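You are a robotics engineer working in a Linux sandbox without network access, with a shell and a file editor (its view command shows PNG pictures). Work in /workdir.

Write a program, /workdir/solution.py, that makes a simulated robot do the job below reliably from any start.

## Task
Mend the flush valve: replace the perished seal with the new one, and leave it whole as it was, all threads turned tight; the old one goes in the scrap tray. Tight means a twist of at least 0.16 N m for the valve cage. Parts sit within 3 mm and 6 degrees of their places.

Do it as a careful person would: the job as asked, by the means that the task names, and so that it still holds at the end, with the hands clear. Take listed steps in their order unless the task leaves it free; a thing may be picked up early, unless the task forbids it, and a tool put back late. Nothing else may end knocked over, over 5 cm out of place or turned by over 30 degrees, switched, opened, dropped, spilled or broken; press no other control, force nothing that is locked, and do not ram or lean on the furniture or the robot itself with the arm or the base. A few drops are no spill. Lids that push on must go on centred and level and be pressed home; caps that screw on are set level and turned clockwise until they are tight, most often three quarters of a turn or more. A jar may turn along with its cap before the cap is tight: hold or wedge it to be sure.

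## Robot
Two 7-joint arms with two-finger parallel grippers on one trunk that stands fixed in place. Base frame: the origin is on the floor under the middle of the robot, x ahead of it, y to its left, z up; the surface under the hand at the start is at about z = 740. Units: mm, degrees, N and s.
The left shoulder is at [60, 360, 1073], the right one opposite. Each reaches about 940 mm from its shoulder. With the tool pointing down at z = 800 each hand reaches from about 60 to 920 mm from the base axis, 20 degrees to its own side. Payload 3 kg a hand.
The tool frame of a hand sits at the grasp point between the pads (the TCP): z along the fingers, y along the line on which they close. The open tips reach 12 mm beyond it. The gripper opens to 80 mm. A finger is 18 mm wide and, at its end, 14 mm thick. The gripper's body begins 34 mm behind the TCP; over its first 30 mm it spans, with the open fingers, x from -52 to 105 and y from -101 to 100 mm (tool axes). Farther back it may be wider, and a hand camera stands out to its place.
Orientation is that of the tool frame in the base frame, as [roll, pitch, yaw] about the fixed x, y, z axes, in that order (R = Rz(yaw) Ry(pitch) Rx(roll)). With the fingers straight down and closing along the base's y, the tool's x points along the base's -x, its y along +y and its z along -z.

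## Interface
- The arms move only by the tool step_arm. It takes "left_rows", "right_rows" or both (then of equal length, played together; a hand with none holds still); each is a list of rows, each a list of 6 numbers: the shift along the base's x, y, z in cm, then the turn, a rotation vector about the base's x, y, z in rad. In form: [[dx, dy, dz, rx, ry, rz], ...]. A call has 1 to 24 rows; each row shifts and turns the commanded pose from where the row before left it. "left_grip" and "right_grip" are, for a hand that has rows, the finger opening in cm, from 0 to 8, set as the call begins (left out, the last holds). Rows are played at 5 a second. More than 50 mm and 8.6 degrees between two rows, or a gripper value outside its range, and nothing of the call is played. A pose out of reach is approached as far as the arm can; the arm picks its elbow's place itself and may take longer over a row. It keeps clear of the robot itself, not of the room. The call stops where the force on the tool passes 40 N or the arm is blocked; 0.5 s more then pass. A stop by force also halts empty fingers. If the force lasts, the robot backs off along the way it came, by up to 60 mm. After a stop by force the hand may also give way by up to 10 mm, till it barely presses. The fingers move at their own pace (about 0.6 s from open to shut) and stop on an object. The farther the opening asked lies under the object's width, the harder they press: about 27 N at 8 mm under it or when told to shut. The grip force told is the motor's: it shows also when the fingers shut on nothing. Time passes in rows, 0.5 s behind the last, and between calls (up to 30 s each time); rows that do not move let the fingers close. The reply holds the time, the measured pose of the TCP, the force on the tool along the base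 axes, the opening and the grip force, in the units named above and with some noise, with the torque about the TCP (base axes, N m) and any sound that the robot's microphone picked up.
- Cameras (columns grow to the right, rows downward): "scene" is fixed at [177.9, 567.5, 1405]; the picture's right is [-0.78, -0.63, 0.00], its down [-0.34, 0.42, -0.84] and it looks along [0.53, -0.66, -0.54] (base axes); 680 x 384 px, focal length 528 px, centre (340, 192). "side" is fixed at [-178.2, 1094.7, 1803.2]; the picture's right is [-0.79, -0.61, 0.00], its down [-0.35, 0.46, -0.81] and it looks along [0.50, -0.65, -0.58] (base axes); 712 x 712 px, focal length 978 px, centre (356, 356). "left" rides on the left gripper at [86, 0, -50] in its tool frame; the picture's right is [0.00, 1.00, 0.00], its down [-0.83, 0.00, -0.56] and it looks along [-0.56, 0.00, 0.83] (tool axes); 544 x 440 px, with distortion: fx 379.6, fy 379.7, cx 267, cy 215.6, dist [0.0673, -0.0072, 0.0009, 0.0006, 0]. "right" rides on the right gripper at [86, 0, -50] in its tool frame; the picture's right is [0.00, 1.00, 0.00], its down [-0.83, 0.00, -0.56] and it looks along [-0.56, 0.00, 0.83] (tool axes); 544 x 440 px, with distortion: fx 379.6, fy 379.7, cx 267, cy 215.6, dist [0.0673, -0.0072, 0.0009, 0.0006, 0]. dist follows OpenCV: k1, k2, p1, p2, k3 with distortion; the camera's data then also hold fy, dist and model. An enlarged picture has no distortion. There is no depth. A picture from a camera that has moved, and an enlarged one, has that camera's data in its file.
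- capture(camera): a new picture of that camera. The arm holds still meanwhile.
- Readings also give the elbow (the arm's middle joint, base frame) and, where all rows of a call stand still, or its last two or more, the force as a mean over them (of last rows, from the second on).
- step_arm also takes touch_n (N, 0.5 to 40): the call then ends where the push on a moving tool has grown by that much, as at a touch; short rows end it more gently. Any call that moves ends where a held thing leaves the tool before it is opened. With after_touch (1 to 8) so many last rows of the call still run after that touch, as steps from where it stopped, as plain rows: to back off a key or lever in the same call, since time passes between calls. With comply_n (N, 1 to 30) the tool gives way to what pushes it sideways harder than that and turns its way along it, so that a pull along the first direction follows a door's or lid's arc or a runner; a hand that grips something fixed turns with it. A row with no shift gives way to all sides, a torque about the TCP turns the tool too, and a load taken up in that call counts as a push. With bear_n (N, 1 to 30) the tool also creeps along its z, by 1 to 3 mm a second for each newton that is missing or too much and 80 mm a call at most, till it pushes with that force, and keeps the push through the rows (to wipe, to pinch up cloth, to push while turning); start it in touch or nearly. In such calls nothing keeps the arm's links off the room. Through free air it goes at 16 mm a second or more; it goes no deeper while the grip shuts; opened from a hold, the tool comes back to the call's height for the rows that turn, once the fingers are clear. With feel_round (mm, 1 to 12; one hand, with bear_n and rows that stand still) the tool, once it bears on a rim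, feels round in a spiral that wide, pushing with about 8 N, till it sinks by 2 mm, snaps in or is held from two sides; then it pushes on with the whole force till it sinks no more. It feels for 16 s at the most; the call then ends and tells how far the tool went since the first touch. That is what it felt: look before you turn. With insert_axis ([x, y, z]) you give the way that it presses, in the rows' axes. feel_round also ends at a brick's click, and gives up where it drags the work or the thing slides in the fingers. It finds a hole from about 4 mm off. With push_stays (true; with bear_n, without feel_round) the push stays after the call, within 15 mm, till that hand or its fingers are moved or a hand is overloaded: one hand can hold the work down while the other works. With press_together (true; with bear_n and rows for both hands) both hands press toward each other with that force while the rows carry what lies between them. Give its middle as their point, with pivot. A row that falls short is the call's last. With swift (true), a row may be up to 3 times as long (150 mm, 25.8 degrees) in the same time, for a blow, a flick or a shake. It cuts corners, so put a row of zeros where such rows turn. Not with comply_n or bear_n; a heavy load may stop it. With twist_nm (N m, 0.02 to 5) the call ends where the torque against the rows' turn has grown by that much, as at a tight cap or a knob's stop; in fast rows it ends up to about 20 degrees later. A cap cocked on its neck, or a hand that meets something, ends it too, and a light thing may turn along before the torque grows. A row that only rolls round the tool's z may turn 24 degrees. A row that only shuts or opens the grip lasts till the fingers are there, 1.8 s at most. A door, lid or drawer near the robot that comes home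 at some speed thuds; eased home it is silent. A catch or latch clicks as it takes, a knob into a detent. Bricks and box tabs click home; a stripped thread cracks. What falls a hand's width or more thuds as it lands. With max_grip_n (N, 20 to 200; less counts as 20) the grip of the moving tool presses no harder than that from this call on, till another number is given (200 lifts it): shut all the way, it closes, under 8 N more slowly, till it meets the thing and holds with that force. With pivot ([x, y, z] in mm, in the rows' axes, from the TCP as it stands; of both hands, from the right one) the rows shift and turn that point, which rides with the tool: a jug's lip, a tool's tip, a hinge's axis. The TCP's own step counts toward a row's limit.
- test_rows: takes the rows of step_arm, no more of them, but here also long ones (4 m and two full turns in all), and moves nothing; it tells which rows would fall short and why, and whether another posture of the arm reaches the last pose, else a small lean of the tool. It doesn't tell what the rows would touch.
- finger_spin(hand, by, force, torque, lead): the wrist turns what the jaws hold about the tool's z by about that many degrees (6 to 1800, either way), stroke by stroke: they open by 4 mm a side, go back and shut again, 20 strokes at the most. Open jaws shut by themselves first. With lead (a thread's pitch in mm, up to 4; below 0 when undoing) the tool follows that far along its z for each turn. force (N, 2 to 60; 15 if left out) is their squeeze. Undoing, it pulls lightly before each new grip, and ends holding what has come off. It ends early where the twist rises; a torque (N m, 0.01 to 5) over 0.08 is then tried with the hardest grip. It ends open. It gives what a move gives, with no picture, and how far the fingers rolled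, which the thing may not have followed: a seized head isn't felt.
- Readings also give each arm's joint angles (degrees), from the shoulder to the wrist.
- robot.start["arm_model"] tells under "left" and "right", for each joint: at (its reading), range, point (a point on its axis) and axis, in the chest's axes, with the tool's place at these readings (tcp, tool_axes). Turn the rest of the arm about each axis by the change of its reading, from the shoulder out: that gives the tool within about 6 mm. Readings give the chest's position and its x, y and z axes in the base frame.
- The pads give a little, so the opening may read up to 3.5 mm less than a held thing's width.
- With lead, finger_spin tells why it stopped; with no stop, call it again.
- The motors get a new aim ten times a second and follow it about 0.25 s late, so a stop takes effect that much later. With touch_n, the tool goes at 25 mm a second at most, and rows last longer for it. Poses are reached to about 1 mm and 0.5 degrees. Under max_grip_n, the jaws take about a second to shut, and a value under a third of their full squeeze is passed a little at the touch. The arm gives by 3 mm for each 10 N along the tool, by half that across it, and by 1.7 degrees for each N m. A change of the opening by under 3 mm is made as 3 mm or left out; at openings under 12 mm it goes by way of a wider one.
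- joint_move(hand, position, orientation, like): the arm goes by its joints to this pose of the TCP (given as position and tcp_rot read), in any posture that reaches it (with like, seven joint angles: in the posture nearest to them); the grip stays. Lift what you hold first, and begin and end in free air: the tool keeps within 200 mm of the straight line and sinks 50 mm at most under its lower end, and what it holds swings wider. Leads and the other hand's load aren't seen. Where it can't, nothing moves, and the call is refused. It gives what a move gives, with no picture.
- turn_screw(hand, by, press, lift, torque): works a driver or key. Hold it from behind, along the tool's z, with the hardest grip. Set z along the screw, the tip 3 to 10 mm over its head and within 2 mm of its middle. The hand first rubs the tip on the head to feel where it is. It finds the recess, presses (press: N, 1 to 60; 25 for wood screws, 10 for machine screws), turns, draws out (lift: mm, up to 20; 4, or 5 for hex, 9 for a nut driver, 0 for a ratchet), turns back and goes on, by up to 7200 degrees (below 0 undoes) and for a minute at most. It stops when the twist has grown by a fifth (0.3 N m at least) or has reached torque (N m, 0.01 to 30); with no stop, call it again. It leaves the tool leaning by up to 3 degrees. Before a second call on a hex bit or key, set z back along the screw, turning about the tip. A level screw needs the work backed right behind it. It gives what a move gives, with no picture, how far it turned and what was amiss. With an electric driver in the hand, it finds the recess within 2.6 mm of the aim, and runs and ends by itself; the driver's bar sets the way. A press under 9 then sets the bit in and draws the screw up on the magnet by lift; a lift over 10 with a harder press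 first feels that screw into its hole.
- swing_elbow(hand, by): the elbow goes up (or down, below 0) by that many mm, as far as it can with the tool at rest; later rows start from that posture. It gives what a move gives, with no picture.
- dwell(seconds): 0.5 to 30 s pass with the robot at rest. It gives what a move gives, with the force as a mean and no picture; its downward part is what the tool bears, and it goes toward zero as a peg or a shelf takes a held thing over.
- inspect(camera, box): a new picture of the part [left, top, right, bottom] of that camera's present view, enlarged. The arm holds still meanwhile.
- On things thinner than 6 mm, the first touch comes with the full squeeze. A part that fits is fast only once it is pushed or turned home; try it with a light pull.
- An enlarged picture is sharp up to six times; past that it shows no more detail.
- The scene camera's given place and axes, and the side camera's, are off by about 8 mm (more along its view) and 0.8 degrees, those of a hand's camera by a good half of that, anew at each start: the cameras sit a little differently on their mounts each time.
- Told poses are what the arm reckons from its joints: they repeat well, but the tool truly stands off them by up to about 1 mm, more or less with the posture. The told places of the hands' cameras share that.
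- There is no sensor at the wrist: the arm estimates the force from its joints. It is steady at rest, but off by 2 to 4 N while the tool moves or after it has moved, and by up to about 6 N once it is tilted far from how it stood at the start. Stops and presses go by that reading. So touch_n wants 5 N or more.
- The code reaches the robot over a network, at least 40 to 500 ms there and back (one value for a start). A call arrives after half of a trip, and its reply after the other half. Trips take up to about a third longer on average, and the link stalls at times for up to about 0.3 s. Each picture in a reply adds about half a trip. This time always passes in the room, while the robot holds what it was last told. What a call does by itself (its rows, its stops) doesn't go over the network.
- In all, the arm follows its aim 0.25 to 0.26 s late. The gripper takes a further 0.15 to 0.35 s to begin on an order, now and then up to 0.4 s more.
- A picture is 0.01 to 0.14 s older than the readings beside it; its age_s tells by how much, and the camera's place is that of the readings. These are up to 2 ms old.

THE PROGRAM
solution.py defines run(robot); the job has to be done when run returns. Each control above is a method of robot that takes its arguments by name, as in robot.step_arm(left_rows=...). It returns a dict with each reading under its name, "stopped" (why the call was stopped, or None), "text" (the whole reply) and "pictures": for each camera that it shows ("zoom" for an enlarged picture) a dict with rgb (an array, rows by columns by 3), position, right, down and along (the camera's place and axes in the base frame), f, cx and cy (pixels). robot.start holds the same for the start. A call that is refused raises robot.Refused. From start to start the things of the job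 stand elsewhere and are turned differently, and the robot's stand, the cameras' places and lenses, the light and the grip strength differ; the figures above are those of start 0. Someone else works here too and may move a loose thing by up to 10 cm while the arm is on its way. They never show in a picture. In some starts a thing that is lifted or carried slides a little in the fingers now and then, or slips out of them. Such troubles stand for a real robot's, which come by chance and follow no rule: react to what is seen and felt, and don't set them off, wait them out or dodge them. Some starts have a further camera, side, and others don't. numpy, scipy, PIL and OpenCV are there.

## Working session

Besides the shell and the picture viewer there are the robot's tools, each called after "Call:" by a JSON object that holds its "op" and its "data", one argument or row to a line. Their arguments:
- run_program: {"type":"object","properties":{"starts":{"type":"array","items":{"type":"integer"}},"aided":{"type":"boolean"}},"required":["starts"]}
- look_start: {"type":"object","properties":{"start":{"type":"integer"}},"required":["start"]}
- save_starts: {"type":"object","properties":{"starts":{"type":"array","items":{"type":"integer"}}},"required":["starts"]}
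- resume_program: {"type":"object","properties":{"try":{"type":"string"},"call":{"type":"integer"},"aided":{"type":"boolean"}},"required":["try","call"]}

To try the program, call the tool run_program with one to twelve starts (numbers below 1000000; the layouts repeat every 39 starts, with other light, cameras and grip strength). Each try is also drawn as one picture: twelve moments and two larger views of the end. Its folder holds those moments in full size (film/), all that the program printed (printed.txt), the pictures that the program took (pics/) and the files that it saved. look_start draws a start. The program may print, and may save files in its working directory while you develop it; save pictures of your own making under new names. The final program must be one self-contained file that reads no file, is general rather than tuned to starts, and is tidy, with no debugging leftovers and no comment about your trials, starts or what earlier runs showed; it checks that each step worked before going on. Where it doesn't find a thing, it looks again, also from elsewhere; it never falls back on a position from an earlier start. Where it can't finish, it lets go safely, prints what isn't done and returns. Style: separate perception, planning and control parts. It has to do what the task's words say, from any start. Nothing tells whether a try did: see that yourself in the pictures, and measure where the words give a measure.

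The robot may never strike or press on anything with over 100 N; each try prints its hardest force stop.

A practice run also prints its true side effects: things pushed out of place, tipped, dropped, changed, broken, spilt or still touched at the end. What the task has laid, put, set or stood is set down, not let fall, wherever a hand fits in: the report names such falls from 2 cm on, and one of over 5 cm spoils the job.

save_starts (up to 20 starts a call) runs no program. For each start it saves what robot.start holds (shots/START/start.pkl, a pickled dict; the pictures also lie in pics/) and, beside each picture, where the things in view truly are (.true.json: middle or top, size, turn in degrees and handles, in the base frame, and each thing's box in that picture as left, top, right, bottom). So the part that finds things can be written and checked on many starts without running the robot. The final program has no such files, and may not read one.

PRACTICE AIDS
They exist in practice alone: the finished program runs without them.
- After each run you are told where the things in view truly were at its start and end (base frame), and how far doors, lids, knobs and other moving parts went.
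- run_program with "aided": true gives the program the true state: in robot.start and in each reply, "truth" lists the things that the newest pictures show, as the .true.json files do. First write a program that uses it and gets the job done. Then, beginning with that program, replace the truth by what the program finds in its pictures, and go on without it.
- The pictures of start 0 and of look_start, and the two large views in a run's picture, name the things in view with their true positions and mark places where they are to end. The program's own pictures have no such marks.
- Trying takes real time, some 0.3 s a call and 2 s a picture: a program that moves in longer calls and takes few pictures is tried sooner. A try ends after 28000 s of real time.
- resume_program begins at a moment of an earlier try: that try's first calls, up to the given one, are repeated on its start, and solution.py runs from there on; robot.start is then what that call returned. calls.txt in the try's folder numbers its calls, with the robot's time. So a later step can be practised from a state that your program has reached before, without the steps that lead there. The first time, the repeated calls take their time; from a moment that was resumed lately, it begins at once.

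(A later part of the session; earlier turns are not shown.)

```bash
cd /workdir && cat src/e_job.py
```

```text
# -------------------------------------------------------------------- the job

# A held seal: its middle in the tool frame, the hand's tilt, and how it looked when it was gripped.
Hold = namedtuple("Hold", "offset tilt seen")

NUDGES = [np.array([x, y, 0.0]) for x, y in ((0, 0), (1.5, 0), (-1.5, 0), (0, 1.5), (0, -1.5))]
TILTS = [0, 10, -10, 18, -18, -28, -38]
VALVE_TILTS, SEAT_HEADING = [0, 6, 12, 18], -55

REMOVE, FIT = "take the old seal out", "put the new seal in"
ASSEMBLE, SCRAP = "put the valve together, tight", "lay the old seal in the scrap tray"


class Job:
    """The steps of the job, with what is known of the things on the table."""

    def __init__(self, robot):
        self.link = Link(robot)
        self.left, self.right = Arm(self.link, "left"), Arm(self.link, "right")
        self.start_pictures = robot.start["pictures"]
        self.to_do = [REMOVE, FIT, SCRAP]
        self.stop_ring = self.terrain = self.wrench = None
        self.lying = {}  # where the seals on the table were last seen
        self.tight_ring = self.loose_ring = None  # the stop ring as seen on the tight cage and on the loose one
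        self.tube_pose = None  # where the right hand took the tube
        self.parked = None  # place and heading at which it holds the stack aside
        self.seat_tilt = 0  # the tilt at which the left hand gets at the seat

    @property
    def valve(self):
        return at(self.stop_ring.centre, TABLE)

    @property
    def seat(self):
        return at(self.stop_ring.centre, SEAL_ON_SEAT)

    def do(self):
        self.survey()
        self.to_do.append(ASSEMBLE)
        self.open_valve()
        try:
            self.remove_old_seal()
            self.to_do.remove(REMOVE)
            self.fit_new_seal()
            self.to_do.remove(FIT)
        except Trouble as trouble:
            print(f"The seals could not be swapped: {trouble}.")
            self.left.let_go()
        if self.parked:
            self.return_stack()
        self.tighten_cage()
        self.to_do.remove(ASSEMBLE)
        if REMOVE not in self.to_do:
            self.scrap_old_seal()
            self.to_do.remove(SCRAP)

    # Getting about and looking

    def refresh(self, target=None):
        """Bring the terrain up to date; target is the kind of seal that is to be picked up."""
        others = [place for kind, place in self.lying.items() if kind is not target]
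        self.terrain.update(others, self.lying.get(target), self.parked)

    def travel(self, arm, goal, opening=None, step=40.0):
        for pose in self.terrain.route(arm.reach, arm.pose, goal)[:-1]:
            arm.go(pose, opening, step, within=8)
        arm.go(goal, opening, step)

    @staticmethod
    def look_at(arm, target, heading, height=OVERHEAD, tilt=0):
        """A picture from above everything; where the arm falls short, from as far as it gets."""
        arm.rise_to(OVERHEAD)
        arm.move(arm.reach.gaze(target, heading, height, tilt))
        return arm.look()

    def other(self, arm):
        return self.right if arm is self.left else self.left

    def search(self, arm, kind, last_seen, turn=0):
        """Look for a seal on the table, first where it was and then all about; tells whether it was found."""
        sweeps = [(-130, 60, 0), (20, 230, 0), (110, 0, -45), (-130, -130, 0), (-120, 380, 0), (110, -30, 35)]
        side = arm.reach.side
        targets = [(self.valve + [x, side * y, 0], side * turn) for x, y, turn in sweeps]
        if last_seen is not None:
            targets.insert(0, (at(last_seen, TABLE), turn))
        for target, turn in targets:
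            if side * target[1] < -arm.reach.CROSSING:
                continue
            view = self.look_at(arm, target, arm.reach.bearing(target) + turn, OVERHEAD + 20, -10)
            self.terrain.add(view)
            place = spot_seal(view, kind, SEAL_ON_TABLE, target)
            if place is not None and (kind is OLD or is_real_seal(view, place)):
                self.lying[kind] = place
                return True
        return False

    # Finding the things

    def valve_guesses(self):
        yield from rank_stop_rings([View(picture, self.left.gains) for picture in self.start_pictures.values()])
        for x, y in ((650, 150), (650, -50), (800, 100), (550, 400)):
            target = np.array([x, y, TABLE])
            view = self.look_at(self.left, target, self.left.reach.bearing(target), OVERHEAD + 100)
            yield from spot_stop_rings(view)

    def sight_valve(self, guess):
        """Look at a green thing from two places on high; returns those views if it is the stop ring."""
        arm = self.left
        overview = self.look_at(arm, at(guess + [-40, 70, 0], TABLE), -10, OVERHEAD + 80, -15)
        places = [place for place in spot_stop_rings(overview) if apart(place, guess) < 80]
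        if not places:
            return None
        self.stop_ring = Landmark(STOP_RING, places[0])
        closer = self.look_at(arm, places[0], arm.reach.bearing(places[0]) - 35)
        if not all(self.stop_ring.add(view, slack=22) for view in (overview, closer)):
            return None
        calibrate(arm.mount, [self.stop_ring])
        return [overview, closer]

    def poses_over_valve(self):
        """Poses from which the left hand sees the valve close by, from three sides."""
        reach = self.left.reach
        bearing = reach.bearing(self.valve)
        for tilt in range(0, 25, 4):
            above = Pose(self.stop_ring.centre - attitude(bearing, tilt).apply(50 * UP), attitude(bearing, tilt))
            if reach.allows(raised(above, 60)):
                break
        return [Pose(above.position, attitude(bearing, tilt, spin)) for spin in (80, 20, -40)]

    def measure_valve(self):
        """Turn the left hand close over the stop ring, to learn its place and the camera's mount."""
        arm, poses = self.left, self.poses_over_valve()
        arm.go(raised(poses[0], 70), opening=80, within=6)
        seen = 0
        for pose in poses:
            arm.go(pose, step=20)
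            seen += self.stop_ring.add(arm.look(), slack=12)
        arm.go(raised(arm.pose, 70), within=6)
        if seen < 2:
            raise Trouble("the stop ring does not show from close by")
        calibrate(arm.mount, [self.stop_ring])

    def survey(self):
        self.right.go(rest_pose(self.right.reach), within=30)
        views = next(filter(None, map(self.sight_valve, self.valve_guesses())), None)
        if views is None:
            raise Trouble("the valve was not found")
        self.measure_valve()
        self.terrain, self.wrench = Terrain(self.valve), Wrench(self.left, self.valve)
        views.append(View(self.start_pictures["left"], self.left.gains, self.left.mount))
        for view in views:
            self.terrain.add(view)
        places = (spot_seal(view, NEW, SEAL_ON_TABLE, self.valve) for view in views)
        if not self.search(self.left, NEW, next((p for p in places if p is not None), None)):
            raise Trouble("the new seal was not found")

    # The cage and the stack

    def watch_valve(self):
        """A picture of the valve from the left, clear of the right hand."""
        rotation = attitude(-91, 28)
        eye = at(self.valve, TABLE + 125) - 320 * rotation.apply(CAMERA_LOOKS)
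        self.refresh()
        self.travel(self.left, Pose(eye - rotation.apply(CAMERA_AT), rotation), opening=80)
        return self.left.look()

    def open_valve(self):
        for _ in range(3):
            self.unscrew_cage()
            if self.lift_stack():
                return
        raise Trouble("the stack does not lift off")

    def unscrew_cage(self):
        self.wrench.stand_by()
        if self.tight_ring is None:
            self.tight_ring = locate_stop_ring(self.left.look(), self.stop_ring.centre)
        if self.tight_ring is None:
            raise Trouble("the valve is not where it was measured")
        self.wrench.unscrew()
        self.wrench.withdraw()
        self.wrench.leave()

    def stack_route(self):
        """Poses of the right hand from above the valve to above the place where the stack waits."""
        place, heading = self.parked
        low = TABLE + 22 + STACK_HANG
        return [side_pose(self.tube_pose.position, 0, TUBE_LIFTED),
                side_pose(self.valve - [112, 0, 0], -5, TUBE_LIFTED),
                side_pose(self.valve - [125, 20, 0], -5, low), side_pose(place, heading, low)]

    def check_tube(self):
        if abs(self.right.width - TUBE_WIDTH) > 4:
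            raise Trouble("the right hand does not hold the tube")

    def carry_stack(self, route):
        for pose in route:
            self.right.go(pose, step=18)
            self.check_tube()

    def lift_tube(self):
        """Take the tube and raise the stack by it; where the thread holds the cage, let go again. Tells which."""
        arm = self.right
        arm.go(side_pose((self.valve + self.wrench.axis) / 2, 0, TUBE_GRIP), step=15, within=0.8)
        arm.grip(0)
        self.check_tube()
        self.tube_pose = arm.pose
        if arm.feel_way(side_pose(self.tube_pose.position, 0, TUBE_LIFTED), touch=12):
            return True
        arm.feel_way(self.tube_pose, touch=8)
        self.leave_tube()
        return False

    def leave_tube(self):
        self.right.grip(60)
        self.right.go(side_pose(self.valve, 0, TUBE_GRIP, 90), step=20)

    def retire_right_hand(self):
        self.right.go(side_pose(self.valve, 0, OVERHEAD + 10, 130), opening=80)
        self.right.change_posture(rest_pose(self.right.reach), "down")

    def lift_stack(self):
        """Take the stack off the valve and hold it aside, its foot on the table; tells whether it came off."""
        arm = self.right
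        self.loose_ring = locate_stop_ring(self.watch_valve(), self.stop_ring.centre + 6 * UP)
        if self.loose_ring is None:
            raise Trouble("the loose cage does not stand upright")
        view = self.look_at(arm, self.valve + [-130, -190, 0], 15, OVERHEAD + 60, -10)
        park = plan_park(view, arm.reach, self.valve, self.lying.values())
        arm.change_posture(side_pose(self.valve, 0, OVERHEAD + 10, 130), "level")
        arm.go(side_pose(self.valve, 0, TUBE_GRIP, 90), opening=60, step=30)
        mark = Landmark(STOP_RING, self.loose_ring, loose=1.0)
        if sum(mark.add(seen, slack=22) for seen in (view, arm.look())):
            calibrate(arm.mount, [mark])
        self.terrain.add(view)
        if not self.lift_tube():
            self.retire_right_hand()
            return False
        self.parked = park
        self.carry_stack(self.stack_route()[1:])
        arm.feel_way(side_pose(*park, TABLE + STACK_HANG - 2), touch=10)
        return True

    def stack_slide(self):
        """How far the stack that hangs over the valve has slid, along the fingers and upward."""
        position = self.right.pose.position
        expected = self.loose_ring + [position[0] - self.tube_pose.position[0], 0, position[2] - STACK_HANG - CAGE_FOOT]
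        ring = locate_stop_ring(self.left.look(), expected, loose=(12, 0.3, 12))
        return np.zeros(3) if ring is None else (ring - expected) * [1, 0, 1]

    def return_stack(self):
        arm = self.right
        self.watch_valve()
        route = self.stack_route()
        self.carry_stack(route[::-1])
        for nudge in NUDGES:
            down = Pose(self.tube_pose.position - self.stack_slide() + nudge - UP, route[0].rotation)
            above = Pose(at(down.position, route[0].position[2]), down.rotation)
            arm.go(above, step=10, within=0.8)
            if not arm.feel_way(down, touch=8):
                arm.feel_way(above, touch=15)
                continue
            self.leave_tube()
            ring = locate_stop_ring(self.left.look(), self.loose_ring)
            if ring is not None and ring[2] < self.loose_ring[2] + 2.5 or not self.lift_tube():
                break
        else:
            raise Trouble("the stack does not go back on the valve")
        self.parked = None
        self.retire_right_hand()

    def tighten_cage(self):
        self.wrench.stand_by()
        for thread in (self.wrench.thread, 0, 0):
            self.wrench.tighten(thread)
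            self.wrench.withdraw()
            ring = locate_stop_ring(self.left.look(), self.tight_ring)
            if ring is not None and abs(ring[2] - self.tight_ring[2]) < 1.5:
                break
        else:
            raise Trouble("the cage is not back at its height")
        self.wrench.leave()

    # The seals

    def seat_grip(self, tilts):
        self.refresh()
        return plan_grip(self.terrain, self.left.reach, self.seat, tilts, SEAT_HEADING)

    def find_on_valve(self, kind):
        """The place of a seal that lies anyhow on the open valve, or None."""
        self.refresh()
        places = []
        for pose in self.poses_over_valve():
            self.travel(self.left, pose, opening=80)
            places.append(spot_on_valve(self.left.look(), kind, self.valve))
        places = [place for place in places if place is not None]
        return np.median(places, axis=0) if places else None

    def put_down(self, arm, pose):
        """Carry a held seal to a grip pose and leave it there, unless something is in the way; tells which."""
        self.travel(arm, raised(pose, 30), step=25)
        arm.feel_way(raised(pose, 1), touch=8)
        room = arm.pose.position[2] < pose.position[2] + 12
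        if room:
            arm.grip(64)
        arm.go(raised(pose, 80), step=25)
        return room

    def lay_aside(self, arm, kind, tilt):
        """Lay a held seal on a free part of the table; tells whether it is seen there."""
        for _ in range(3):
            self.refresh()
            place, grip = plan_rest(self.terrain, arm.reach, self.other(arm).reach, tilt, self.lying.values())
            if self.put_down(arm, grip.pose):
                break
            self.terrain.forget(place, 40)
        else:
            raise Trouble("things lie where the table was free")
        place = spot_seal(arm.look(), kind, SEAL_ON_TABLE, place, 100)
        if place is not None:
            self.lying[kind] = place
        return place is not None

    def lift_off_valve(self, kind, place):
        """Take a seal from where it lies on the valve to the table; tells whether it is seen there."""
        arm, heading = self.left, SEAT_HEADING
        if apart(place, self.seat) < 8:
            place = self.seat
        else:
            heading = nearest_parallel(np.degrees(np.arctan2(*(place - self.seat)[1::-1])), heading)
        if apart(place, self.seat) < 40:
            place = at(place, SEAL_ON_SEAT)  # any lower, the fingers would close on the thread
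        self.refresh()
        grip = (plan_grip(self.terrain, arm.reach, place, VALVE_TILTS, heading)
                or plan_grip(self.terrain, arm.reach, at(place, SEAL_ON_SEAT + 14), VALVE_TILTS, heading))
        if grip is None:
            raise Trouble(f"the left hand cannot get at the {kind.name} on the valve")
        self.travel(arm, raised(grip.pose, 22), opening=78, step=25)
        depth = grip_pose(place, heading, grip.tilt).position[2] - 7.5
        arm.feel_way(Pose(at(grip.pose.position, depth), grip.pose.rotation), touch=8)
        arm.grip(SEAL_SQUEEZE, most=20)
        free = raised(arm.pose, 21)
        for _ in range(3):
            if not arm.move(free, step=3):
                break
        return arm.feels_seal() and self.lay_aside(arm, kind, grip.tilt)

    def remove_old_seal(self):
        grip = self.seat_grip(VALVE_TILTS)
        if grip is None:
            raise Trouble("the left hand cannot get at the seat")
        self.seat_tilt, place = grip.tilt, self.seat
        for _ in range(6):
            if self.lift_off_valve(OLD, place):
                return
            place = self.find_on_valve(OLD)
            if place is None:
                self.search(self.left, OLD, self.valve - [100, 0, 0])
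                return
        raise Trouble("the old seal does not come off")

    def stand_astride(self, arm, kind, tilts, heading=None, exact=False):
        """Bring the open fingers astride a seal on the table, following it if it is moved.

        Returns the grip and the seal's middle, or None where this hand cannot find it or get at it.
        With exact, the left hand measures the new seal in the same terms as the valve.
        """
        last_seen, turns = self.lying.get(kind), [0, -50, 50]
        for _ in range(10):
            if kind not in self.lying and not self.search(arm, kind, last_seen, turns[0]):
                return None
            last_seen = self.lying[kind]
            self.refresh(target=kind)
            grip = plan_grip(self.terrain, arm.reach, last_seen, tilts, heading)
            if grip is None and len(turns) == 1:
                return None
            del self.lying[kind]
            if grip is None:
                del turns[0]
                continue
            self.travel(arm, raised(grip.pose, 80), opening=OPEN_FOR_SEAL)
            above = arm.look()
            place = spot_seal(above, kind, SEAL_ON_TABLE, last_seen, 130)
            if place is None:
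                continue
            if apart(place, last_seen) > 7:
                self.lying[kind] = place
                continue
            mark = Landmark(SEAL, place)
            if exact and mark.add(above, slack=6):
                calibrate(arm.mount, [self.stop_ring, mark])
            down = Pose(at(mark.centre, grip.pose.position[2]), grip.pose.rotation)
            arm.go(raised(down, 30), step=16)
            if not arm.feel_way(down, touch=7):
                self.terrain.forget(place, 90)
                tilts = [tilt for tilt in tilts if tilt != grip.tilt]
            elif not exact:
                return grip, place
            elif mark.outlines and mark.add(arm.look(), slack=3):
                calibrate(arm.mount, [self.stop_ring, mark])
                return grip, mark.centre
            arm.go(raised(down, 80))
        return None

    def pick_seal(self, arm, kind):
        """Squeeze a seal and lift it off the table; returns the hand's tilt, or None where it cannot."""
        for _ in range(4):
            stance = self.stand_astride(arm, kind, TILTS)
            if stance is None:
                break
            grip, place = stance
            arm.grip(SEAL_SQUEEZE)
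            arm.go(raised(arm.pose, 18), step=6, within=6)
            if arm.feels_seal():
                return grip.tilt
            arm.grip(OPEN_FOR_SEAL)
            self.lying[kind] = place
        return None

    def pass_seal(self, arm, kind):
        """Have one hand bring a seal within reach of the other."""
        self.travel(self.other(arm), rest_pose(self.other(arm).reach))
        tilt = self.pick_seal(arm, kind)
        if tilt is None:
            raise Trouble(f"neither hand finds a way to the {kind.name}")
        self.lay_aside(arm, kind, tilt)
        self.travel(arm, rest_pose(arm.reach))

    def see_held_seal(self, offset):
        """The fit of the new seal near an offset in the left hand, in the tool frame, or None."""
        arm = self.left
        view, pose = arm.look(), arm.pose
        centre = pose.position + pose.rotation.apply(offset)
        fit = fit_ring(Outline(view, SEAL, centre, 12, hole=True), centre, loose=(0.5, 0.5, 2), lean=3,
                       squeeze=(arm.closing_line, arm.width + 1))
        if fit is None or fit.error > 1.2:
            return None
        return Fit(*pose.rotation.inv().apply([fit.centre - pose.position, fit.normal]), fit.error)

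    def held_offset(self, hold):
        """Where the held seal's middle is now, or None if it has gone, turned or slid far."""
        now = self.see_held_seal(hold.offset)
        if now is None or now.normal @ hold.seen.normal < np.cos(np.radians(5)):
            return None
        slide = (now.centre - hold.seen.centre) * [1, 0, 1]
        return hold.offset + slide if np.linalg.norm(slide) < 4 else None

    def fetch_new_seal(self):
        """Pick the new seal up so that it can go on the seat; returns the hold, or None to try again."""
        arm = self.left
        stance = self.stand_astride(arm, NEW, [self.seat_tilt] + TILTS, heading=-45, exact=True)
        if stance is None:
            self.return_stack()
            self.pass_seal(self.right, NEW)
            self.open_valve()
            return None
        grip, centre = stance
        pose = arm.pose
        offset = pose.rotation.inv().apply(centre - pose.position) * [1, 0, 1]
        arm.grip(SEAL_SQUEEZE)
        hold = Hold(offset, grip.tilt, self.see_held_seal(offset))
        arm.go(raised(arm.pose, 35), step=8, within=6)
        if hold.seen is None or self.held_offset(hold) is None:
            self.put_down(arm, pose)
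            self.lying[NEW] = centre
            return None
        if abs(grip.tilt) > 20 or self.seat_grip([grip.tilt]) is None:
            self.lay_aside(arm, NEW, grip.tilt)
            return None
        return hold

    def lower_on_seat(self, hold):
        """Set the seal on the spigot, where it springs round and drops home; tells whether it was held right."""
        arm = self.left
        rotation = self.seat_grip([hold.tilt]).pose.rotation
        self.travel(arm, Pose(self.seat + 24 * UP - rotation.apply(hold.offset), rotation), step=25)
        offset = self.held_offset(hold)
        if offset is None:
            return False
        down = Pose(at(self.seat, SEAL_ON_SPIGOT) - rotation.apply(offset), rotation)
        arm.go(raised(down, 3), step=6, within=0.8)
        arm.move(down, step=2, touch_n=6)
        arm.grip(62)
        arm.go(raised(arm.pose, 40), step=20)
        return True

    def is_seated(self):
        """Whether the new seal is seen to lie flat and centred on its seat."""
        self.travel(self.left, raised(self.seat_grip([self.seat_tilt]).pose, 75), opening=OPEN_FOR_SEAL)
        fit = fit_ring(Outline(self.left.look(), SEAL, self.seat, 14), self.seat)
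        return fit is not None and fit.error < 0.7 and apart(fit.centre, self.seat) < 2

    def fit_new_seal(self):
        arm = self.left
        for _ in range(10):
            if NEW not in self.lying:
                if self.is_seated():
                    return
                place = self.find_on_valve(NEW)
                if place is not None:
                    self.lift_off_valve(NEW, place)
                    continue
            hold = self.fetch_new_seal()
            if hold is not None and not self.lower_on_seat(hold) and arm.feels_seal():
                self.lay_aside(arm, NEW, hold.tilt)
        raise Trouble("the new seal does not go on its seat")

    def find_tray(self):
        """The scrap tray's middle, the heading of its long sides, and whether the old seal shows in it."""
        for x, y, turn in ((-30, -260, 0), (-60, -330, -25), (-60, -160, 20), (60, -300, 30), (-150, -450, 0)):
            target = self.valve + [x, y, 0]
            view = self.look_at(self.right, target, self.right.reach.bearing(target) + turn, OVERHEAD + 30, -10)
            tray = spot_tray(view, target)
            if tray is not None:
                self.terrain.forget(tray[0], 80)
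                self.terrain.add(view)
                return *tray, spot_seal(view, OLD, SEAL_IN_TRAY, tray[0], 42) is not None
        raise Trouble("the scrap tray was not found")

    def scrap_old_seal(self):
        arm = self.right
        tray, along, _ = self.find_tray()
        for _ in range(5):
            tilt = self.pick_seal(arm, OLD)
            if tilt is None:
                self.pass_seal(self.left, OLD)
                continue
            for _ in range(3):
                self.refresh()
                heading = nearest_parallel(along + 90, arm.reach.bearing(tray))
                if self.put_down(arm, grip_pose(at(tray, SEAL_IN_TRAY), heading, tilt)):
                    break
                tray, along, _ = self.find_tray()
            else:
                raise Trouble("there is no room in the scrap tray")
            place = spot_seal(arm.look(), OLD, SEAL_IN_TRAY, tray, 100)
            tray, along, filled = self.find_tray()
            if filled or place is not None and apart(place, tray) < 42:
                return
        raise Trouble("the old seal is not in the scrap tray")


def run(robot):
    job = Job(robot)
    try:
        job.do()
    except Trouble as trouble:
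        print(f"Stopped: {trouble}.")
    for arm in (job.left, job.right):
        with suppress(Trouble):
            arm.let_go()
    print("Not done: " + "; ".join(job.to_do) + "." if job.to_do else "The valve is mended.")
```

```bash
cd /workdir && cat src/d_control.py
```

```text
# -------------------------------------------------------------------- control

STILL = np.zeros(6)

# Joint angles that pick the arm's posture, with the tool down and with it level.
POSTURES = {("left", "down"): [0, 20, 0, 100, 0, 60, 0], ("left", "level"): [-15, 40, 40, 110, 115, 50, 10],
            ("right", "down"): [0, 0, 0, 110, 0, 70, 10], ("right", "level"): [60, 15, -18, 125, -125, 60, -28]}


class Link:
    """The robot with its latest readings."""

    def __init__(self, robot):
        self.robot, self.readings = robot, robot.start

    def call(self, name, **arguments):
        try:
            reply = getattr(self.robot, name)(**arguments)
        except self.robot.Refused as refusal:
            raise Trouble(f"{name} was refused: {refusal}") from refusal
        self.readings = {**self.readings, **reply}
        return reply


class Arm:
    """One arm with its hand and its camera."""

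    def __init__(self, link, side):
        self.link, self.side = link, side
        self.model = link.readings["arm_model"][side]
        self.reach = Reach(np.add(link.readings["chest position"], self.model["point"][0]))
        self.gains, self.mount = white_balance(link.readings["pictures"][side]), np.zeros(6)

    def read(self, name):
        return np.array(self.link.readings[f"{self.side}_{name}"], float)

    @property
    def pose(self):
        return Pose(self.read("position"), Rotation.from_euler("xyz", self.read("tcp_rot"), degrees=True))

    @property
    def width(self):
        return float(self.read("width"))

    @property
    def closing_line(self):
        return self.pose.rotation.apply([0, 1, 0])

    def look(self):
        """A picture from the hand's camera, once the arm has settled."""
        self.link.call("dwell", seconds=0.5)
        return View(self.link.call("capture", camera=self.side)["pictures"][self.side], self.gains, self.mount)

    def way_to(self, goal):
        """Shift and rotation vector from the present pose to another, the way round that the wrist allows."""
        now = self.pose
        turn = (goal.rotation * now.rotation.inv()).as_rotvec()
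        wrist_axis = now.rotation.apply(np.dot(self.model["tool_axes"], self.model["axis"][-1]))
        lowest, highest = self.model["range"][-1]
        wrist_angle = self.read("joint angles")[-1] + np.degrees(turn @ wrist_axis)
        if np.linalg.norm(turn) > 1.5 and not lowest < wrist_angle < highest:
            turn *= 1 - 2 * np.pi / np.linalg.norm(turn)
        return np.r_[goal.position - now.position, turn]

    def play(self, rows, opening=None, **guards):
        """Play rows of shifts and rotation vectors; returns why they were stopped, or None."""
        arguments = {f"{self.side}_rows": (np.array(rows) / [10, 10, 10, 1, 1, 1]).tolist(), **guards}
        if opening is not None:
            arguments[f"{self.side}_grip"] = opening / 10
        return self.link.call("step_arm", **arguments)["stopped"]

    def grip(self, opening, most=200):
        self.play([STILL], opening, max_grip_n=most)

    def feels_seal(self):
        """Whether a squeezed seal pushes back on the fingers."""
        self.link.call("dwell", seconds=0.5)
        return self.width > SEAL_SQUEEZE - 6 and self.read("grasp_force") > 2

    def move(self, goal, opening=None, step=40.0, **guards):
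        """Set out straight for a pose; returns why the hand was stopped, or None."""
        way = self.way_to(goal)
        count = int(max(np.linalg.norm(way[:3]) / step, np.degrees(np.linalg.norm(way[3:])) / 8)) + 1
        for done in range(0, count, 24):
            stop = self.play([way / count] * min(24, count - done), opening, **guards)
            if stop:
                return stop
        return None

    def go(self, goal, opening=None, step=40.0, within=3.0):
        """Go straight to a pose through free air, and make sure of the arrival."""
        force = self.read("force")
        for _ in range(4):
            stop = self.move(goal, opening, step)
            if stop and "left the tool" not in stop:
                raise Trouble(f"the {self.side} arm was stopped: {stop}")
            way = self.way_to(goal)
            miss, twist = np.linalg.norm(way[:3]), np.degrees(np.linalg.norm(way[3:]))
            if miss <= within and twist < 2 or np.linalg.norm(self.read("force") - force) > 14:
                break
        if miss > max(within, 3) or twist > 4:
            raise Trouble(f"the {self.side} arm falls {miss:.0f} mm short of a pose")

    def rise_to(self, z):
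        if self.pose.position[2] < z - 20:
            self.move(raised(self.pose, z - self.pose.position[2]))

    def feel_way(self, goal, touch):
        """Go gently to a pose; tells whether it was reached without meeting anything firm."""
        for _ in range(5):
            before = np.linalg.norm(self.way_to(goal)[:3])
            stop = self.move(goal, step=4, touch_n=touch)
            left = np.linalg.norm(self.way_to(goal)[:3])
            if not stop or left < 2.5:
                return True
            if before - left < 4 or "limit" in stop:
                break
        return False

    def change_posture(self, goal, posture):
        """Go by the joints to a pose in free air, or to one a little higher, with the tool down or level."""
        with warnings.catch_warnings():
            warnings.simplefilter("ignore")  # a level tool has no unique roll and yaw
            angles = goal.rotation.as_euler("xyz", degrees=True).tolist()
        outward = heading_vector(self.reach.bearing(goal.position))
        for out, up in ((0, 0), (40, 30), (80, 60), (0, 90), (140, 100), (-60, 60)):
            with suppress(Trouble):
                stop = self.link.call("joint_move", hand=self.side, orientation=angles,
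                                      position=(goal.position + out * outward + up * UP).tolist(),
                                      like=POSTURES[self.side, posture])["stopped"]
                break
        else:
            raise Trouble(f"the {self.side} arm finds no way to hold its tool {posture}")
        if stop:
            raise Trouble(f"the {self.side} arm was stopped: {stop}")

    def let_go(self):
        """Set down whatever the hand holds, open it, and take it back and up."""
        if self.width < 58:
            self.move(Pose(at(self.pose.position, TABLE + 14), self.pose.rotation), step=5, touch_n=8)
        self.grip(min(self.width + 14, 80))
        if self.pose.position[2] < OVERHEAD - 40:
            position, rotation = self.pose
            self.move(Pose(position - 90 * rotation.apply(UP), rotation), step=20)
            self.rise_to(OVERHEAD)


class Wrench:
    """The left hand turning the cage from the side, stroke by stroke."""

    STROKE, OPEN = 47.0, 72.0

    def __init__(self, arm, axis):
        self.arm, self.axis = arm, axis
        self.anticlockwise_end = arm.reach.bearing(axis) - 8
        self.clockwise_end = self.anticlockwise_end - self.STROKE
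        self.middle = self.clockwise_end + 20
        self.drift = np.zeros(6)
        self.thread = 0.0  # the angle it took to get the cage off

    def pose(self, heading, back=0.0, z=CAGE_GRIP):
        return side_pose(self.axis, heading, z, back)

    def stand_by(self):
        """Come level in front of the cage."""
        self.arm.rise_to(OVERHEAD + 20)
        self.arm.change_posture(self.pose(self.middle, 140, OVERHEAD + 10), "level")
        self.arm.go(self.pose(self.middle, 90), opening=78, step=30)

    def engage(self, heading):
        self.arm.go(self.pose(self.middle), step=15)
        self.arm.go(self.pose(heading), within=1)
        self.drift = np.zeros(6)

    def withdraw(self):
        self.arm.grip(78)
        self.arm.go(self.pose(self.middle))
        self.arm.go(self.pose(self.middle, 90), step=25)

    def leave(self):
        self.arm.go(self.pose(self.middle, 140, OVERHEAD + 10))
        self.arm.change_posture(rest_pose(self.arm.reach), "down")

    def turning(self, angle, count):
        """Rows that turn by an angle and follow the thread."""
        return [np.array([0, 0, THREAD_PITCH * angle / 360, 0, 0, np.radians(angle)]) / count] * count

    def check_hold(self):
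        if abs(self.arm.width - CAGE_WIDTH) > 4:
            raise Trouble("the fingers did not close on the cage")

    def stroke(self, angle):
        """Shut the fingers and turn; returns why the hand was stopped, or None."""
        stop = self.arm.play([STILL] * 4 + self.turning(angle, 7), opening=0)
        self.check_hold()
        return stop

    def rewind(self, heading, lead_in=0.0):
        """Open the fingers and swing back, the last bit the way the next stroke will go.

        A hand that grips cannot tell where it would stand free, so the place is
        corrected by what was left over after the last swing.
        """
        goal = self.pose(heading)
        way = np.r_[self.drift[:5], self.arm.way_to(goal)[5] - np.radians(lead_in)]
        count = int(abs(np.degrees(way[5])) / 8) + 1
        rows = [STILL] * 4 + [way / count] * count + (self.turning(lead_in, 2) if lead_in else [])
        if self.arm.play(rows, opening=self.OPEN):
            self.arm.go(goal)
        self.drift = self.arm.way_to(goal)

    def comes_up(self):
        """Whether the gripped cage follows a light pull."""
        z = self.arm.pose.position[2]
        self.arm.play([np.r_[2 * UP, 0, 0, 0]] * 2 + [STILL])
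        rise = self.arm.pose.position[2] - z
        self.arm.play([np.r_[-2 * UP, 0, 0, 0]] * 2)
        return rise > 3

    def unscrew(self):
        """Turn the cage off its thread."""
        self.engage(self.clockwise_end)
        self.arm.grip(0)
        self.check_hold()
        first = (self.arm.closing_line[:2], self.arm.pose.position[:2])
        for count in range(1, 31):
            self.stroke(self.STROKE)
            if count == 1:
                self.feel_axis(first, (self.arm.closing_line[:2], self.arm.pose.position[:2]))
            if (count >= 8 or self.thread) and self.comes_up():
                self.thread = self.thread or count * self.STROKE
                return
            self.rewind(self.clockwise_end)
        raise Trouble("the cage does not come off its thread")

    def feel_axis(self, *grips):
        """Each grip centres the hand on the cage along its closing line; two give the axis."""
        lines = np.array([line for line, _ in grips])
        if abs(np.linalg.det(lines)) > 0.5:
            felt = np.linalg.solve(lines, [line @ place for line, place in grips])
            if apart(felt, self.axis) < 5:
                self.axis = at(felt, TABLE)

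    def twist_held(self):
        """Turn a little more and let go; returns the twist that the cage bore, in N m."""
        self.arm.play(self.turning(-3, 3) + [STILL] * 3)
        loaded = self.arm.read("moment")[2]
        self.arm.play([STILL] * 6, opening=self.OPEN)
        return loaded - self.arm.read("moment")[2]

    def tighten(self, thread):
        """Screw the cage down, briskly at first and by feel toward the end of its thread."""
        self.engage(self.anticlockwise_end)
        twist = 0.0
        for _ in range(30):
            brisk = thread > 170
            thread -= self.STROKE
            if brisk:
                if self.stroke(-self.STROKE):
                    thread = 0
            else:
                self.arm.grip(0, most=25)  # the fingers slip before the thread is strained
                self.check_hold()
                stop = self.arm.play(self.turning(-self.STROKE, 20), twist_nm=0.5)
                before, twist = twist, self.twist_held() if stop or thread < 30 else 0.0
                if twist > 0.5 or min(before, twist) > 0.3:
                    return
            self.rewind(self.anticlockwise_end, lead_in=0 if thread > 170 else -3)
        raise Trouble("the cage does not come tight")
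```

```bash
cd /workdir && cat src/b_perception.py
```

```text
# ----------------------------------------------------------------- perception

def white_balance(picture):
    """Gains for red, green and blue that give the commonest colour, the table's, its usual tint."""
    log = np.log(cv2.GaussianBlur(np.asarray(picture["rgb"], np.float32), (0, 0), 2) + 8)
    casts = (log - log[..., 1:2] - TABLE_TINT)[..., ::2].reshape(-1, 2)
    edges = np.arange(-0.305, 0.31, 0.01)
    counts = ndimage.gaussian_filter(np.histogram2d(*casts.T, bins=[edges, edges])[0], 3)
    red, blue = edges[list(np.unravel_index(np.argmax(counts), counts.shape))] + 0.005
    return np.exp([-red, 0, -blue]).astype(np.float32)


class View:
    """A picture with its camera; mount is the correction of the camera's told pose."""

    def __init__(self, picture, gains, mount=None):
        self.mount = np.zeros(6) if mount is None else mount
        self.told_position = np.array(picture["position"], float)
        self.told_axes = np.column_stack([picture[k] for k in ("right", "down", "along")])
        self.focal = float(picture["f"])
        self.lens = np.array([[self.focal, 0, picture["cx"]],
                              [0, picture.get("fy", self.focal), picture["cy"]], [0, 0, 1]], float)
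        self.distortion = np.array(picture.get("dist", np.zeros(5)), float)
        self.rgb = cv2.GaussianBlur(np.asarray(picture["rgb"], np.float32), (0, 0), 0.8)
        self.glare = self.rgb.min(axis=2) > 240
        self.rgb *= gains
        self.log = np.log(self.rgb + 8)

    def pose(self, mount=None):
        mount = self.mount if mount is None else mount
        return (self.told_position + self.told_axes @ mount[:3],
                self.told_axes @ Rotation.from_rotvec(mount[3:]).as_matrix())

    def rays(self, pixels):
        """Directions through pixels, in the camera's own frame."""
        if len(pixels) == 0:
            return np.zeros((0, 3))
        pixels = np.asarray(pixels, float).reshape(-1, 1, 2)
        flat = cv2.undistortPoints(pixels, self.lens, self.distortion)[:, 0]
        return np.column_stack([flat, np.ones(len(flat))])

    def places(self, pixels, z):
        """Where the rays through pixels meet the height z."""
        eye, axes = self.pose()
        way = self.rays(pixels) @ axes.T
        return eye + way * ((z - eye[2]) / np.minimum(way[:, 2], -1e-3))[:, None]

    def project(self, points):
        eye, axes = self.pose()
        local = (points - eye) @ axes
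        depth = np.maximum(local[..., 2], 0.7 * np.hypot(local[..., 0], local[..., 1]) + 1e-6)
        x, y = local[..., 0] / depth, local[..., 1] / depth
        k1, k2, p1, p2, k3 = self.distortion
        r2 = x * x + y * y
        gain = 1 + r2 * (k1 + r2 * (k2 + r2 * k3))
        bent = np.stack([x * gain + 2 * p1 * x * y + p2 * (r2 + 2 * x * x),
                         y * gain + p1 * (r2 + 2 * y * y) + 2 * p2 * x * y], -1)
        return bent * np.diag(self.lens)[:2] + self.lens[:2, 2]

    def sample(self, image, points, outside=0.0):
        """The values of an image of this view at a two-dimensional array of points."""
        pixels = self.project(points).astype(np.float32)
        return cv2.remap(image.astype(np.float32), pixels, None, cv2.INTER_LINEAR,
                         borderMode=cv2.BORDER_CONSTANT, borderValue=outside)

    def pixels_per_mm(self, point):
        return self.focal / np.linalg.norm(self.told_position - point)

    def coloured_like(self, ring):
        """Mask of the pixels that have a ring's colour."""
        others = np.delete(self.log, ring.channel, axis=2).max(axis=2)
        return (self.log[..., ring.channel] - others > ring.purity).astype(np.uint8)

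    def bare_table(self):
        """Mask of the pixels that have the greenish colour of the table top."""
        red, green, blue = cv2.split(cv2.GaussianBlur(self.log, (0, 0), 1.5))
        tint = green - red
        greenish = (tint > np.percentile(tint, 75) - 0.085) & (blue - green < 0.12)
        mask = greenish & (green > np.median(green[greenish]) - 0.7) & ~self.glare
        _, labels, stats, _ = cv2.connectedComponentsWithStats(mask.astype(np.uint8))
        return mask & (stats[:, cv2.CC_STAT_AREA] > 3000)[labels]


def grid(centre, half, cell, z):
    """A square of points at height z; the first index runs along x."""
    steps = np.arange(-half, half + cell / 2, cell)
    x, y = np.meshgrid(centre[0] + steps, centre[1] + steps, indexing="ij")
    return np.stack([x, y, np.full_like(x, z)], -1)


def disc(radius):
    return cv2.getStructuringElement(cv2.MORPH_ELLIPSE, (2 * radius + 1, 2 * radius + 1))


def is_free(view, spot, radius):
    """Whether the view shows bare table all round a spot."""
    points = grid(spot, radius, 3.0, TABLE)
    inside = np.linalg.norm(points - at(spot, TABLE), axis=-1) <= radius
    return view.sample(view.bare_table(), points)[inside].mean() > 0.97


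def spot_stop_rings(view):
    """Places of the green things that are as wide as the stop ring, the likeliest first."""
    mask = view.coloured_like(STOP_RING)
    count, labels = cv2.connectedComponents(cv2.dilate(mask, disc(3)))
    found = []
    for label in range(1, count):
        pixels = np.argwhere((labels == label) & (mask > 0))[:, ::-1]
        if len(pixels) < 12:
            continue
        places = view.places(pixels, STOP_RING_HEIGHT)
        middle = places.mean(axis=0)
        across = np.cross(UP, middle - view.pose()[0])
        width = np.ptp(places @ across) / (np.linalg.norm(across) + 1e-9)
        if 31 < width < 52:
            found.append((abs(width - 2 * STOP_RING.outer), middle))
    return [middle for _, middle in sorted(found, key=lambda f: f[0])]


def rank_stop_rings(views):
    """Places of the stop ring as guessed from several views; the best agreed and nearest first."""
    guesses = [guess for view in views for guess in spot_stop_rings(view)]
    ranked = []
    for guess in sorted(guesses, key=lambda g: (-sum(apart(g, o) < 55 for o in guesses), g[0])):
        if all(apart(guess, other) > 55 for other in ranked):
            ranked.append(np.median([o for o in guesses if apart(guess, o) < 55], axis=0))
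    return ranked


def spot_seal(view, kind, z, near, within=400.0):
    """Place of the red new seal or the brown old one, lying flat at height z, or None.

    Either is a ring that is warmer in colour than its hole and its surroundings.
    """
    cell = 2.0
    points = grid(near, within + 44, cell, z + SEAL.height / 2)
    warmth = view.log[..., 0] - (view.log[..., 1] + view.log[..., 2]) / 2
    usual = float(np.median(warmth))
    if kind is OLD:
        warmth[cv2.dilate(view.coloured_like(SEAL), disc(4)) > 0] = usual
    top_view = view.sample(warmth, points, outside=usual)
    x, y, _ = np.moveaxis(grid((0, 0), 42, cell, 0), -1, 0)
    radius, angle = np.hypot(x, y), np.arctan2(y, x)

    def mean_over(region):
        return cv2.filter2D(top_view, -1, (region / region.sum()).astype(np.float32))

    wall = (radius > 20.5) & (radius < 26.5)
    sector = np.floor(angle * 4 / np.pi).astype(int) % 8
    sectors = np.sort([mean_over(wall & (sector == k)) for k in range(8)], axis=0)
    ground = np.maximum(mean_over(radius < 12), mean_over((radius > 35) & (radius < 41)))
    score = sectors[1:5].mean(axis=0) - ground
    score[np.linalg.norm(points[..., :2] - near[:2], axis=-1) > within] = 0
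    best = np.unravel_index(np.argmax(score), score.shape)
    if score[best] < kind.warmth:
        return None
    peak = (score > 0.9 * score[best]) & (np.linalg.norm(points - points[best], axis=-1) < 8)
    return at(points[peak].mean(axis=0), z)


def spot_on_valve(view, kind, valve):
    """Middle of a seal that lies or leans on the pale valve, or None; its apparent size tells how far off it is."""
    mask = view.coloured_like(SEAL)
    if kind is OLD:
        colour = cv2.GaussianBlur(view.log, (0, 0), 1.2)
        plate = np.median(view.sample(colour, grid(valve, 50, 4.0, PLATE[2])), axis=(0, 1))
        red, green, blue = cv2.split(colour - plate)
        brown = (3 * (red - blue) - green > 0.5) & (red > green - 0.05) & (red > blue + 0.03)
        mask = (brown & (cv2.dilate(mask, disc(4)) == 0)).astype(np.uint8)
    mask = cv2.morphologyEx(cv2.morphologyEx(mask, cv2.MORPH_OPEN, disc(3)), cv2.MORPH_CLOSE, disc(8))
    eye, axes = view.pose()
    for contour in cv2.findContours(mask, cv2.RETR_EXTERNAL, cv2.CHAIN_APPROX_SIMPLE)[0]:
        rays = view.rays(cv2.convexHull(contour)) @ axes.T
        rays /= np.linalg.norm(rays, axis=1, keepdims=True)
        spans = np.linalg.norm(rays[:, None] - rays, axis=2)
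        moments = cv2.moments(cv2.convexHull(contour))
        if moments["m00"] < 0.25 * (view.focal * spans.max()) ** 2 or moments["m00"] < 500:
            continue
        way = axes @ view.rays([[moments["m10"] / moments["m00"], moments["m01"] / moments["m00"]]])[0]
        middle = eye + way / np.linalg.norm(way) * 2 * SEAL.outer / spans.max()
        if apart(middle, valve) < 130 and TABLE + 14 < middle[2] < SEAL_ON_SEAT + 15:
            return middle
    return None


def spot_tray(view, near):
    """Middle of the dark scrap tray and the heading of its long sides, or None; it has table all round it."""
    points = grid(near, 400, 2.0, TABLE + 12)
    table = view.bare_table()
    dark = view.log[..., 1] < np.median(view.log[..., 1][table]) - 0.35
    mask = (view.sample(dark & ~table, points) > 0.5).astype(np.uint8)
    mask = cv2.morphologyEx(mask, cv2.MORPH_CLOSE, disc(2))
    trimmed = [cv2.morphologyEx(mask, cv2.MORPH_OPEN, disc(r)) for r in (2, 5)]  # the wider cuts a seal off
    contours = [c for t in trimmed for c in cv2.findContours(t, cv2.RETR_EXTERNAL, cv2.CHAIN_APPROX_SIMPLE)[0]]
    bare, best, most = view.sample(table, points), None, 0.6
    for contour in contours:
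        corners = points[contour[:, 0, 1], contour[:, 0, 0], :2].astype(np.float32)
        middle, (length, breadth), heading = cv2.minAreaRect(corners)
        if length < breadth:
            length, breadth, heading = breadth, length, heading + 90
        excess = np.subtract((length, breadth), TRAY_SIZE)
        if np.all((excess > -10) & (excess < 30)) and cv2.contourArea(corners) > 0.8 * length * breadth:
            inside = cv2.drawContours(np.zeros_like(mask), [contour], 0, 1, cv2.FILLED)
            share = bare[cv2.dilate(inside, disc(10)) > cv2.dilate(inside, disc(4))].mean()
            if share > most:
                best, most = (at(middle, TABLE), heading), share
    return best


class Outline:
    """The edges of a green or red ring in one view, traced near where it is expected."""

    def __init__(self, view, ring, centre, slack, hole=False):
        self.view, self.ring = view, ring
        rim = [centre + heading_vector(a) * (ring.outer + slack) + UP * z * (ring.height + slack) / 2
               for a in range(0, 360, 15) for z in (-1, 1)]
        region = np.zeros(view.log.shape[:2], np.uint8)
        cv2.fillConvexPoly(region, cv2.convexHull(view.project(np.array(rim)).astype(np.int32)), 1)
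        mask = cv2.morphologyEx(region * view.coloured_like(ring), cv2.MORPH_OPEN, disc(1))
        contours, family = cv2.findContours(mask, cv2.RETR_CCOMP, cv2.CHAIN_APPROX_NONE)
        self.outer = self.inner = np.zeros((0, 3))
        if not contours:
            return
        points = np.vstack(contours)[:, 0]
        hull = cv2.convexHull(points)
        on_hull = [cv2.pointPolygonTest(hull, (float(u), float(v)), True) < 1.2 for u, v in points]
        self.outer = self._trace(points[on_hull])
        holes = [c for c, links in zip(contours, family[0])
                 if links[3] >= 0 and cv2.contourArea(c) > 0.05 * cv2.contourArea(hull)]
        if hole and holes:
            self.inner = self._trace(max(holes, key=cv2.contourArea)[:, 0])

    def _trace(self, pixels):
        """Rays through the points near these pixels where the ring's colour has half faded."""
        rows, columns = self.view.log.shape[:2]
        pixels = pixels[np.all((pixels > 5) & (pixels < [columns - 6, rows - 6]), axis=1)]
        colour = 1.5 * self.view.rgb[..., self.ring.channel] - 0.5 * self.view.rgb.sum(axis=2)
        slopes = np.gradient(cv2.GaussianBlur(colour, (0, 0), 1.5))
        outward = -np.column_stack([s[pixels[:, 1], pixels[:, 0]] for s in slopes[::-1]])
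        outward /= np.linalg.norm(outward, axis=1, keepdims=True) + 1e-9
        steps = np.arange(-3.375, 5.5, 0.25)
        line = pixels[:, None] + outward[:, None] * steps[:, None]
        profile = ndimage.map_coordinates(colour, [line[..., 1], line[..., 0]], order=1, mode="nearest")
        inside, outside = profile[:, :4].mean(axis=1)[:, None], profile[:, -4:].mean(axis=1)[:, None]
        share = np.clip((profile - outside) / np.maximum(inside - outside, 1), 0, 1)
        return self.view.rays(pixels + outward * (-3.5 + 0.25 * share.sum(axis=1))[:, None])

    def is_whole(self, centre):
        """Whether enough of the ring shows to measure it."""
        return len(self.outer) > 1.8 * self.ring.outer * self.view.pixels_per_mm(centre)

    def misfit(self, centre, frame=np.eye(3), mount=None, growth=0.0):
        """Distances of the edges from those of a ring at centre; frame maps into the ring's axes."""
        eye, axes = self.view.pose(mount)
        eye = frame @ (eye - centre)

        def cuts(rays, half):
            way = rays @ (frame @ axes).T
            return [eye[:2] + way[:, :2] * ((z - eye[2]) / way[:, 2])[:, None] for z in (half, -half)]

        top, bottom = cuts(self.outer, self.ring.height / 2)
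        chord = bottom - top
        share = np.clip(-(top * chord).sum(axis=1) / ((chord * chord).sum(axis=1) + 1e-9), 0, 1)
        errors = np.linalg.norm(top + chord * share[:, None], axis=1) - self.ring.outer - growth
        if len(self.inner):
            ends = cuts(self.inner, self.ring.height / 2 - self.ring.chamfer)
            errors = np.r_[errors, np.linalg.norm(ends, axis=2).max(axis=0) - self.ring.inner + growth]
        return errors


Fit = namedtuple("Fit", "centre normal error")


def robust_fit(misfits, start, spread):
    """Unknowns, each near zero within its spread, for which several outlines fit best.

    misfits gives the errors of each outline in pixels; stray edges count for less and less.
    """
    def residuals(x, tolerance):
        damped = [np.sign(e) * tolerance * np.sqrt(np.log1p((e / tolerance) ** 2) * 30 / len(e)) for e in misfits(x)]
        return np.concatenate([0.5 * x / spread] + damped)

    for tolerance in (6.0, 2.0, 0.8):
        start = least_squares(residuals, start, x_scale=spread, args=(tolerance,), max_nfev=25).x
    return start


def fit_ring(outline, centre, loose=(10, 10, 0.01), lean=0.01, squeeze=None):
    """Pose of a traced ring, or None where too little of it shows.

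    loose and lean are how far its place and its slant may differ from the expected ones;
    squeeze is the direction in which the fingers flatten it, and their opening.
    """
    if not outline.is_whole(centre):
        return None
    way, width = squeeze or (UP, 2 * outline.ring.outer)
    spread = np.r_[loose, np.radians([lean, lean]), 0.1 if squeeze else 1e-4]

    def errors(x):
        stretch = np.eye(3) + np.outer(way, way) * (2 * outline.ring.outer / width - 1 + x[5])
        return outline.misfit(centre + x[:3], Rotation.from_rotvec([x[3], x[4], 0]).as_matrix().T @ stretch)

    x = robust_fit(lambda x: [errors(x) * outline.view.pixels_per_mm(centre)], np.zeros(6), spread)
    return Fit(centre + x[:3], Rotation.from_rotvec([x[3], x[4], 0]).apply(UP),
               float(np.percentile(np.abs(errors(x)), 70)))


class Landmark:
    """A ring that stood still while one camera saw it from several places."""

    def __init__(self, ring, centre, loose=10.0):
        self.ring, self.outlines = ring, []
        self.centre, self.expected = np.array(centre), np.array(centre)
        self.spread = np.array([loose, loose, 0.5, 0.1])

    def add(self, view, slack):
        """Trace the ring in one more view; tells whether it was there."""
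        outline = Outline(view, self.ring, self.centre, slack + 4, hole=self.ring is SEAL)
        fit = fit_ring(outline, self.centre, loose=(10, 10, 3))
        if fit is None or fit.error > 1.5 or apart(fit.centre, self.centre) > slack:
            return False
        self.outlines.append(outline)
        return True


def calibrate(mount, landmarks):
    """Adjust a camera's mount, and the landmarks' centres, till all its views agree."""
    spread = np.concatenate([[3.5] * 3, np.radians([0.3] * 3)] + [m.spread for m in landmarks])

    def misfits(x):
        return [outline.misfit(mark.expected + own[:3], mount=x[:6], growth=own[3])
                * outline.view.pixels_per_mm(mark.expected)
                for mark, own in zip(landmarks, x[6:].reshape(-1, 4)) for outline in mark.outlines]

    start = np.concatenate([mount] + [np.r_[m.centre - m.expected, 0] for m in landmarks])
    x = robust_fit(misfits, start, spread)
    mount[:] = x[:6]
    for mark, own in zip(landmarks, x[6:].reshape(-1, 4)):
        mark.centre = mark.expected + own[:3]


def locate_stop_ring(view, expected, loose=(0.4, 0.4, 20)):
    """Middle of the stop ring if it stands upright near the expected place, else None."""
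    fit = fit_ring(Outline(view, STOP_RING, expected, 16), expected, loose)
    if fit is None or fit.error > 1.5 or np.any(np.abs(fit.centre - expected) > np.add(loose, 3)):
        return None
    return fit.centre


def is_real_seal(view, place):
    """Whether a red ring has the seal's size and lies on the table; a printed one does not."""
    fit = fit_ring(Outline(view, SEAL, place, 10, hole=True), place, loose=(10, 10, 1))
    return fit is not None and fit.error < 2.0 and apart(fit.centre, place) < 8
```

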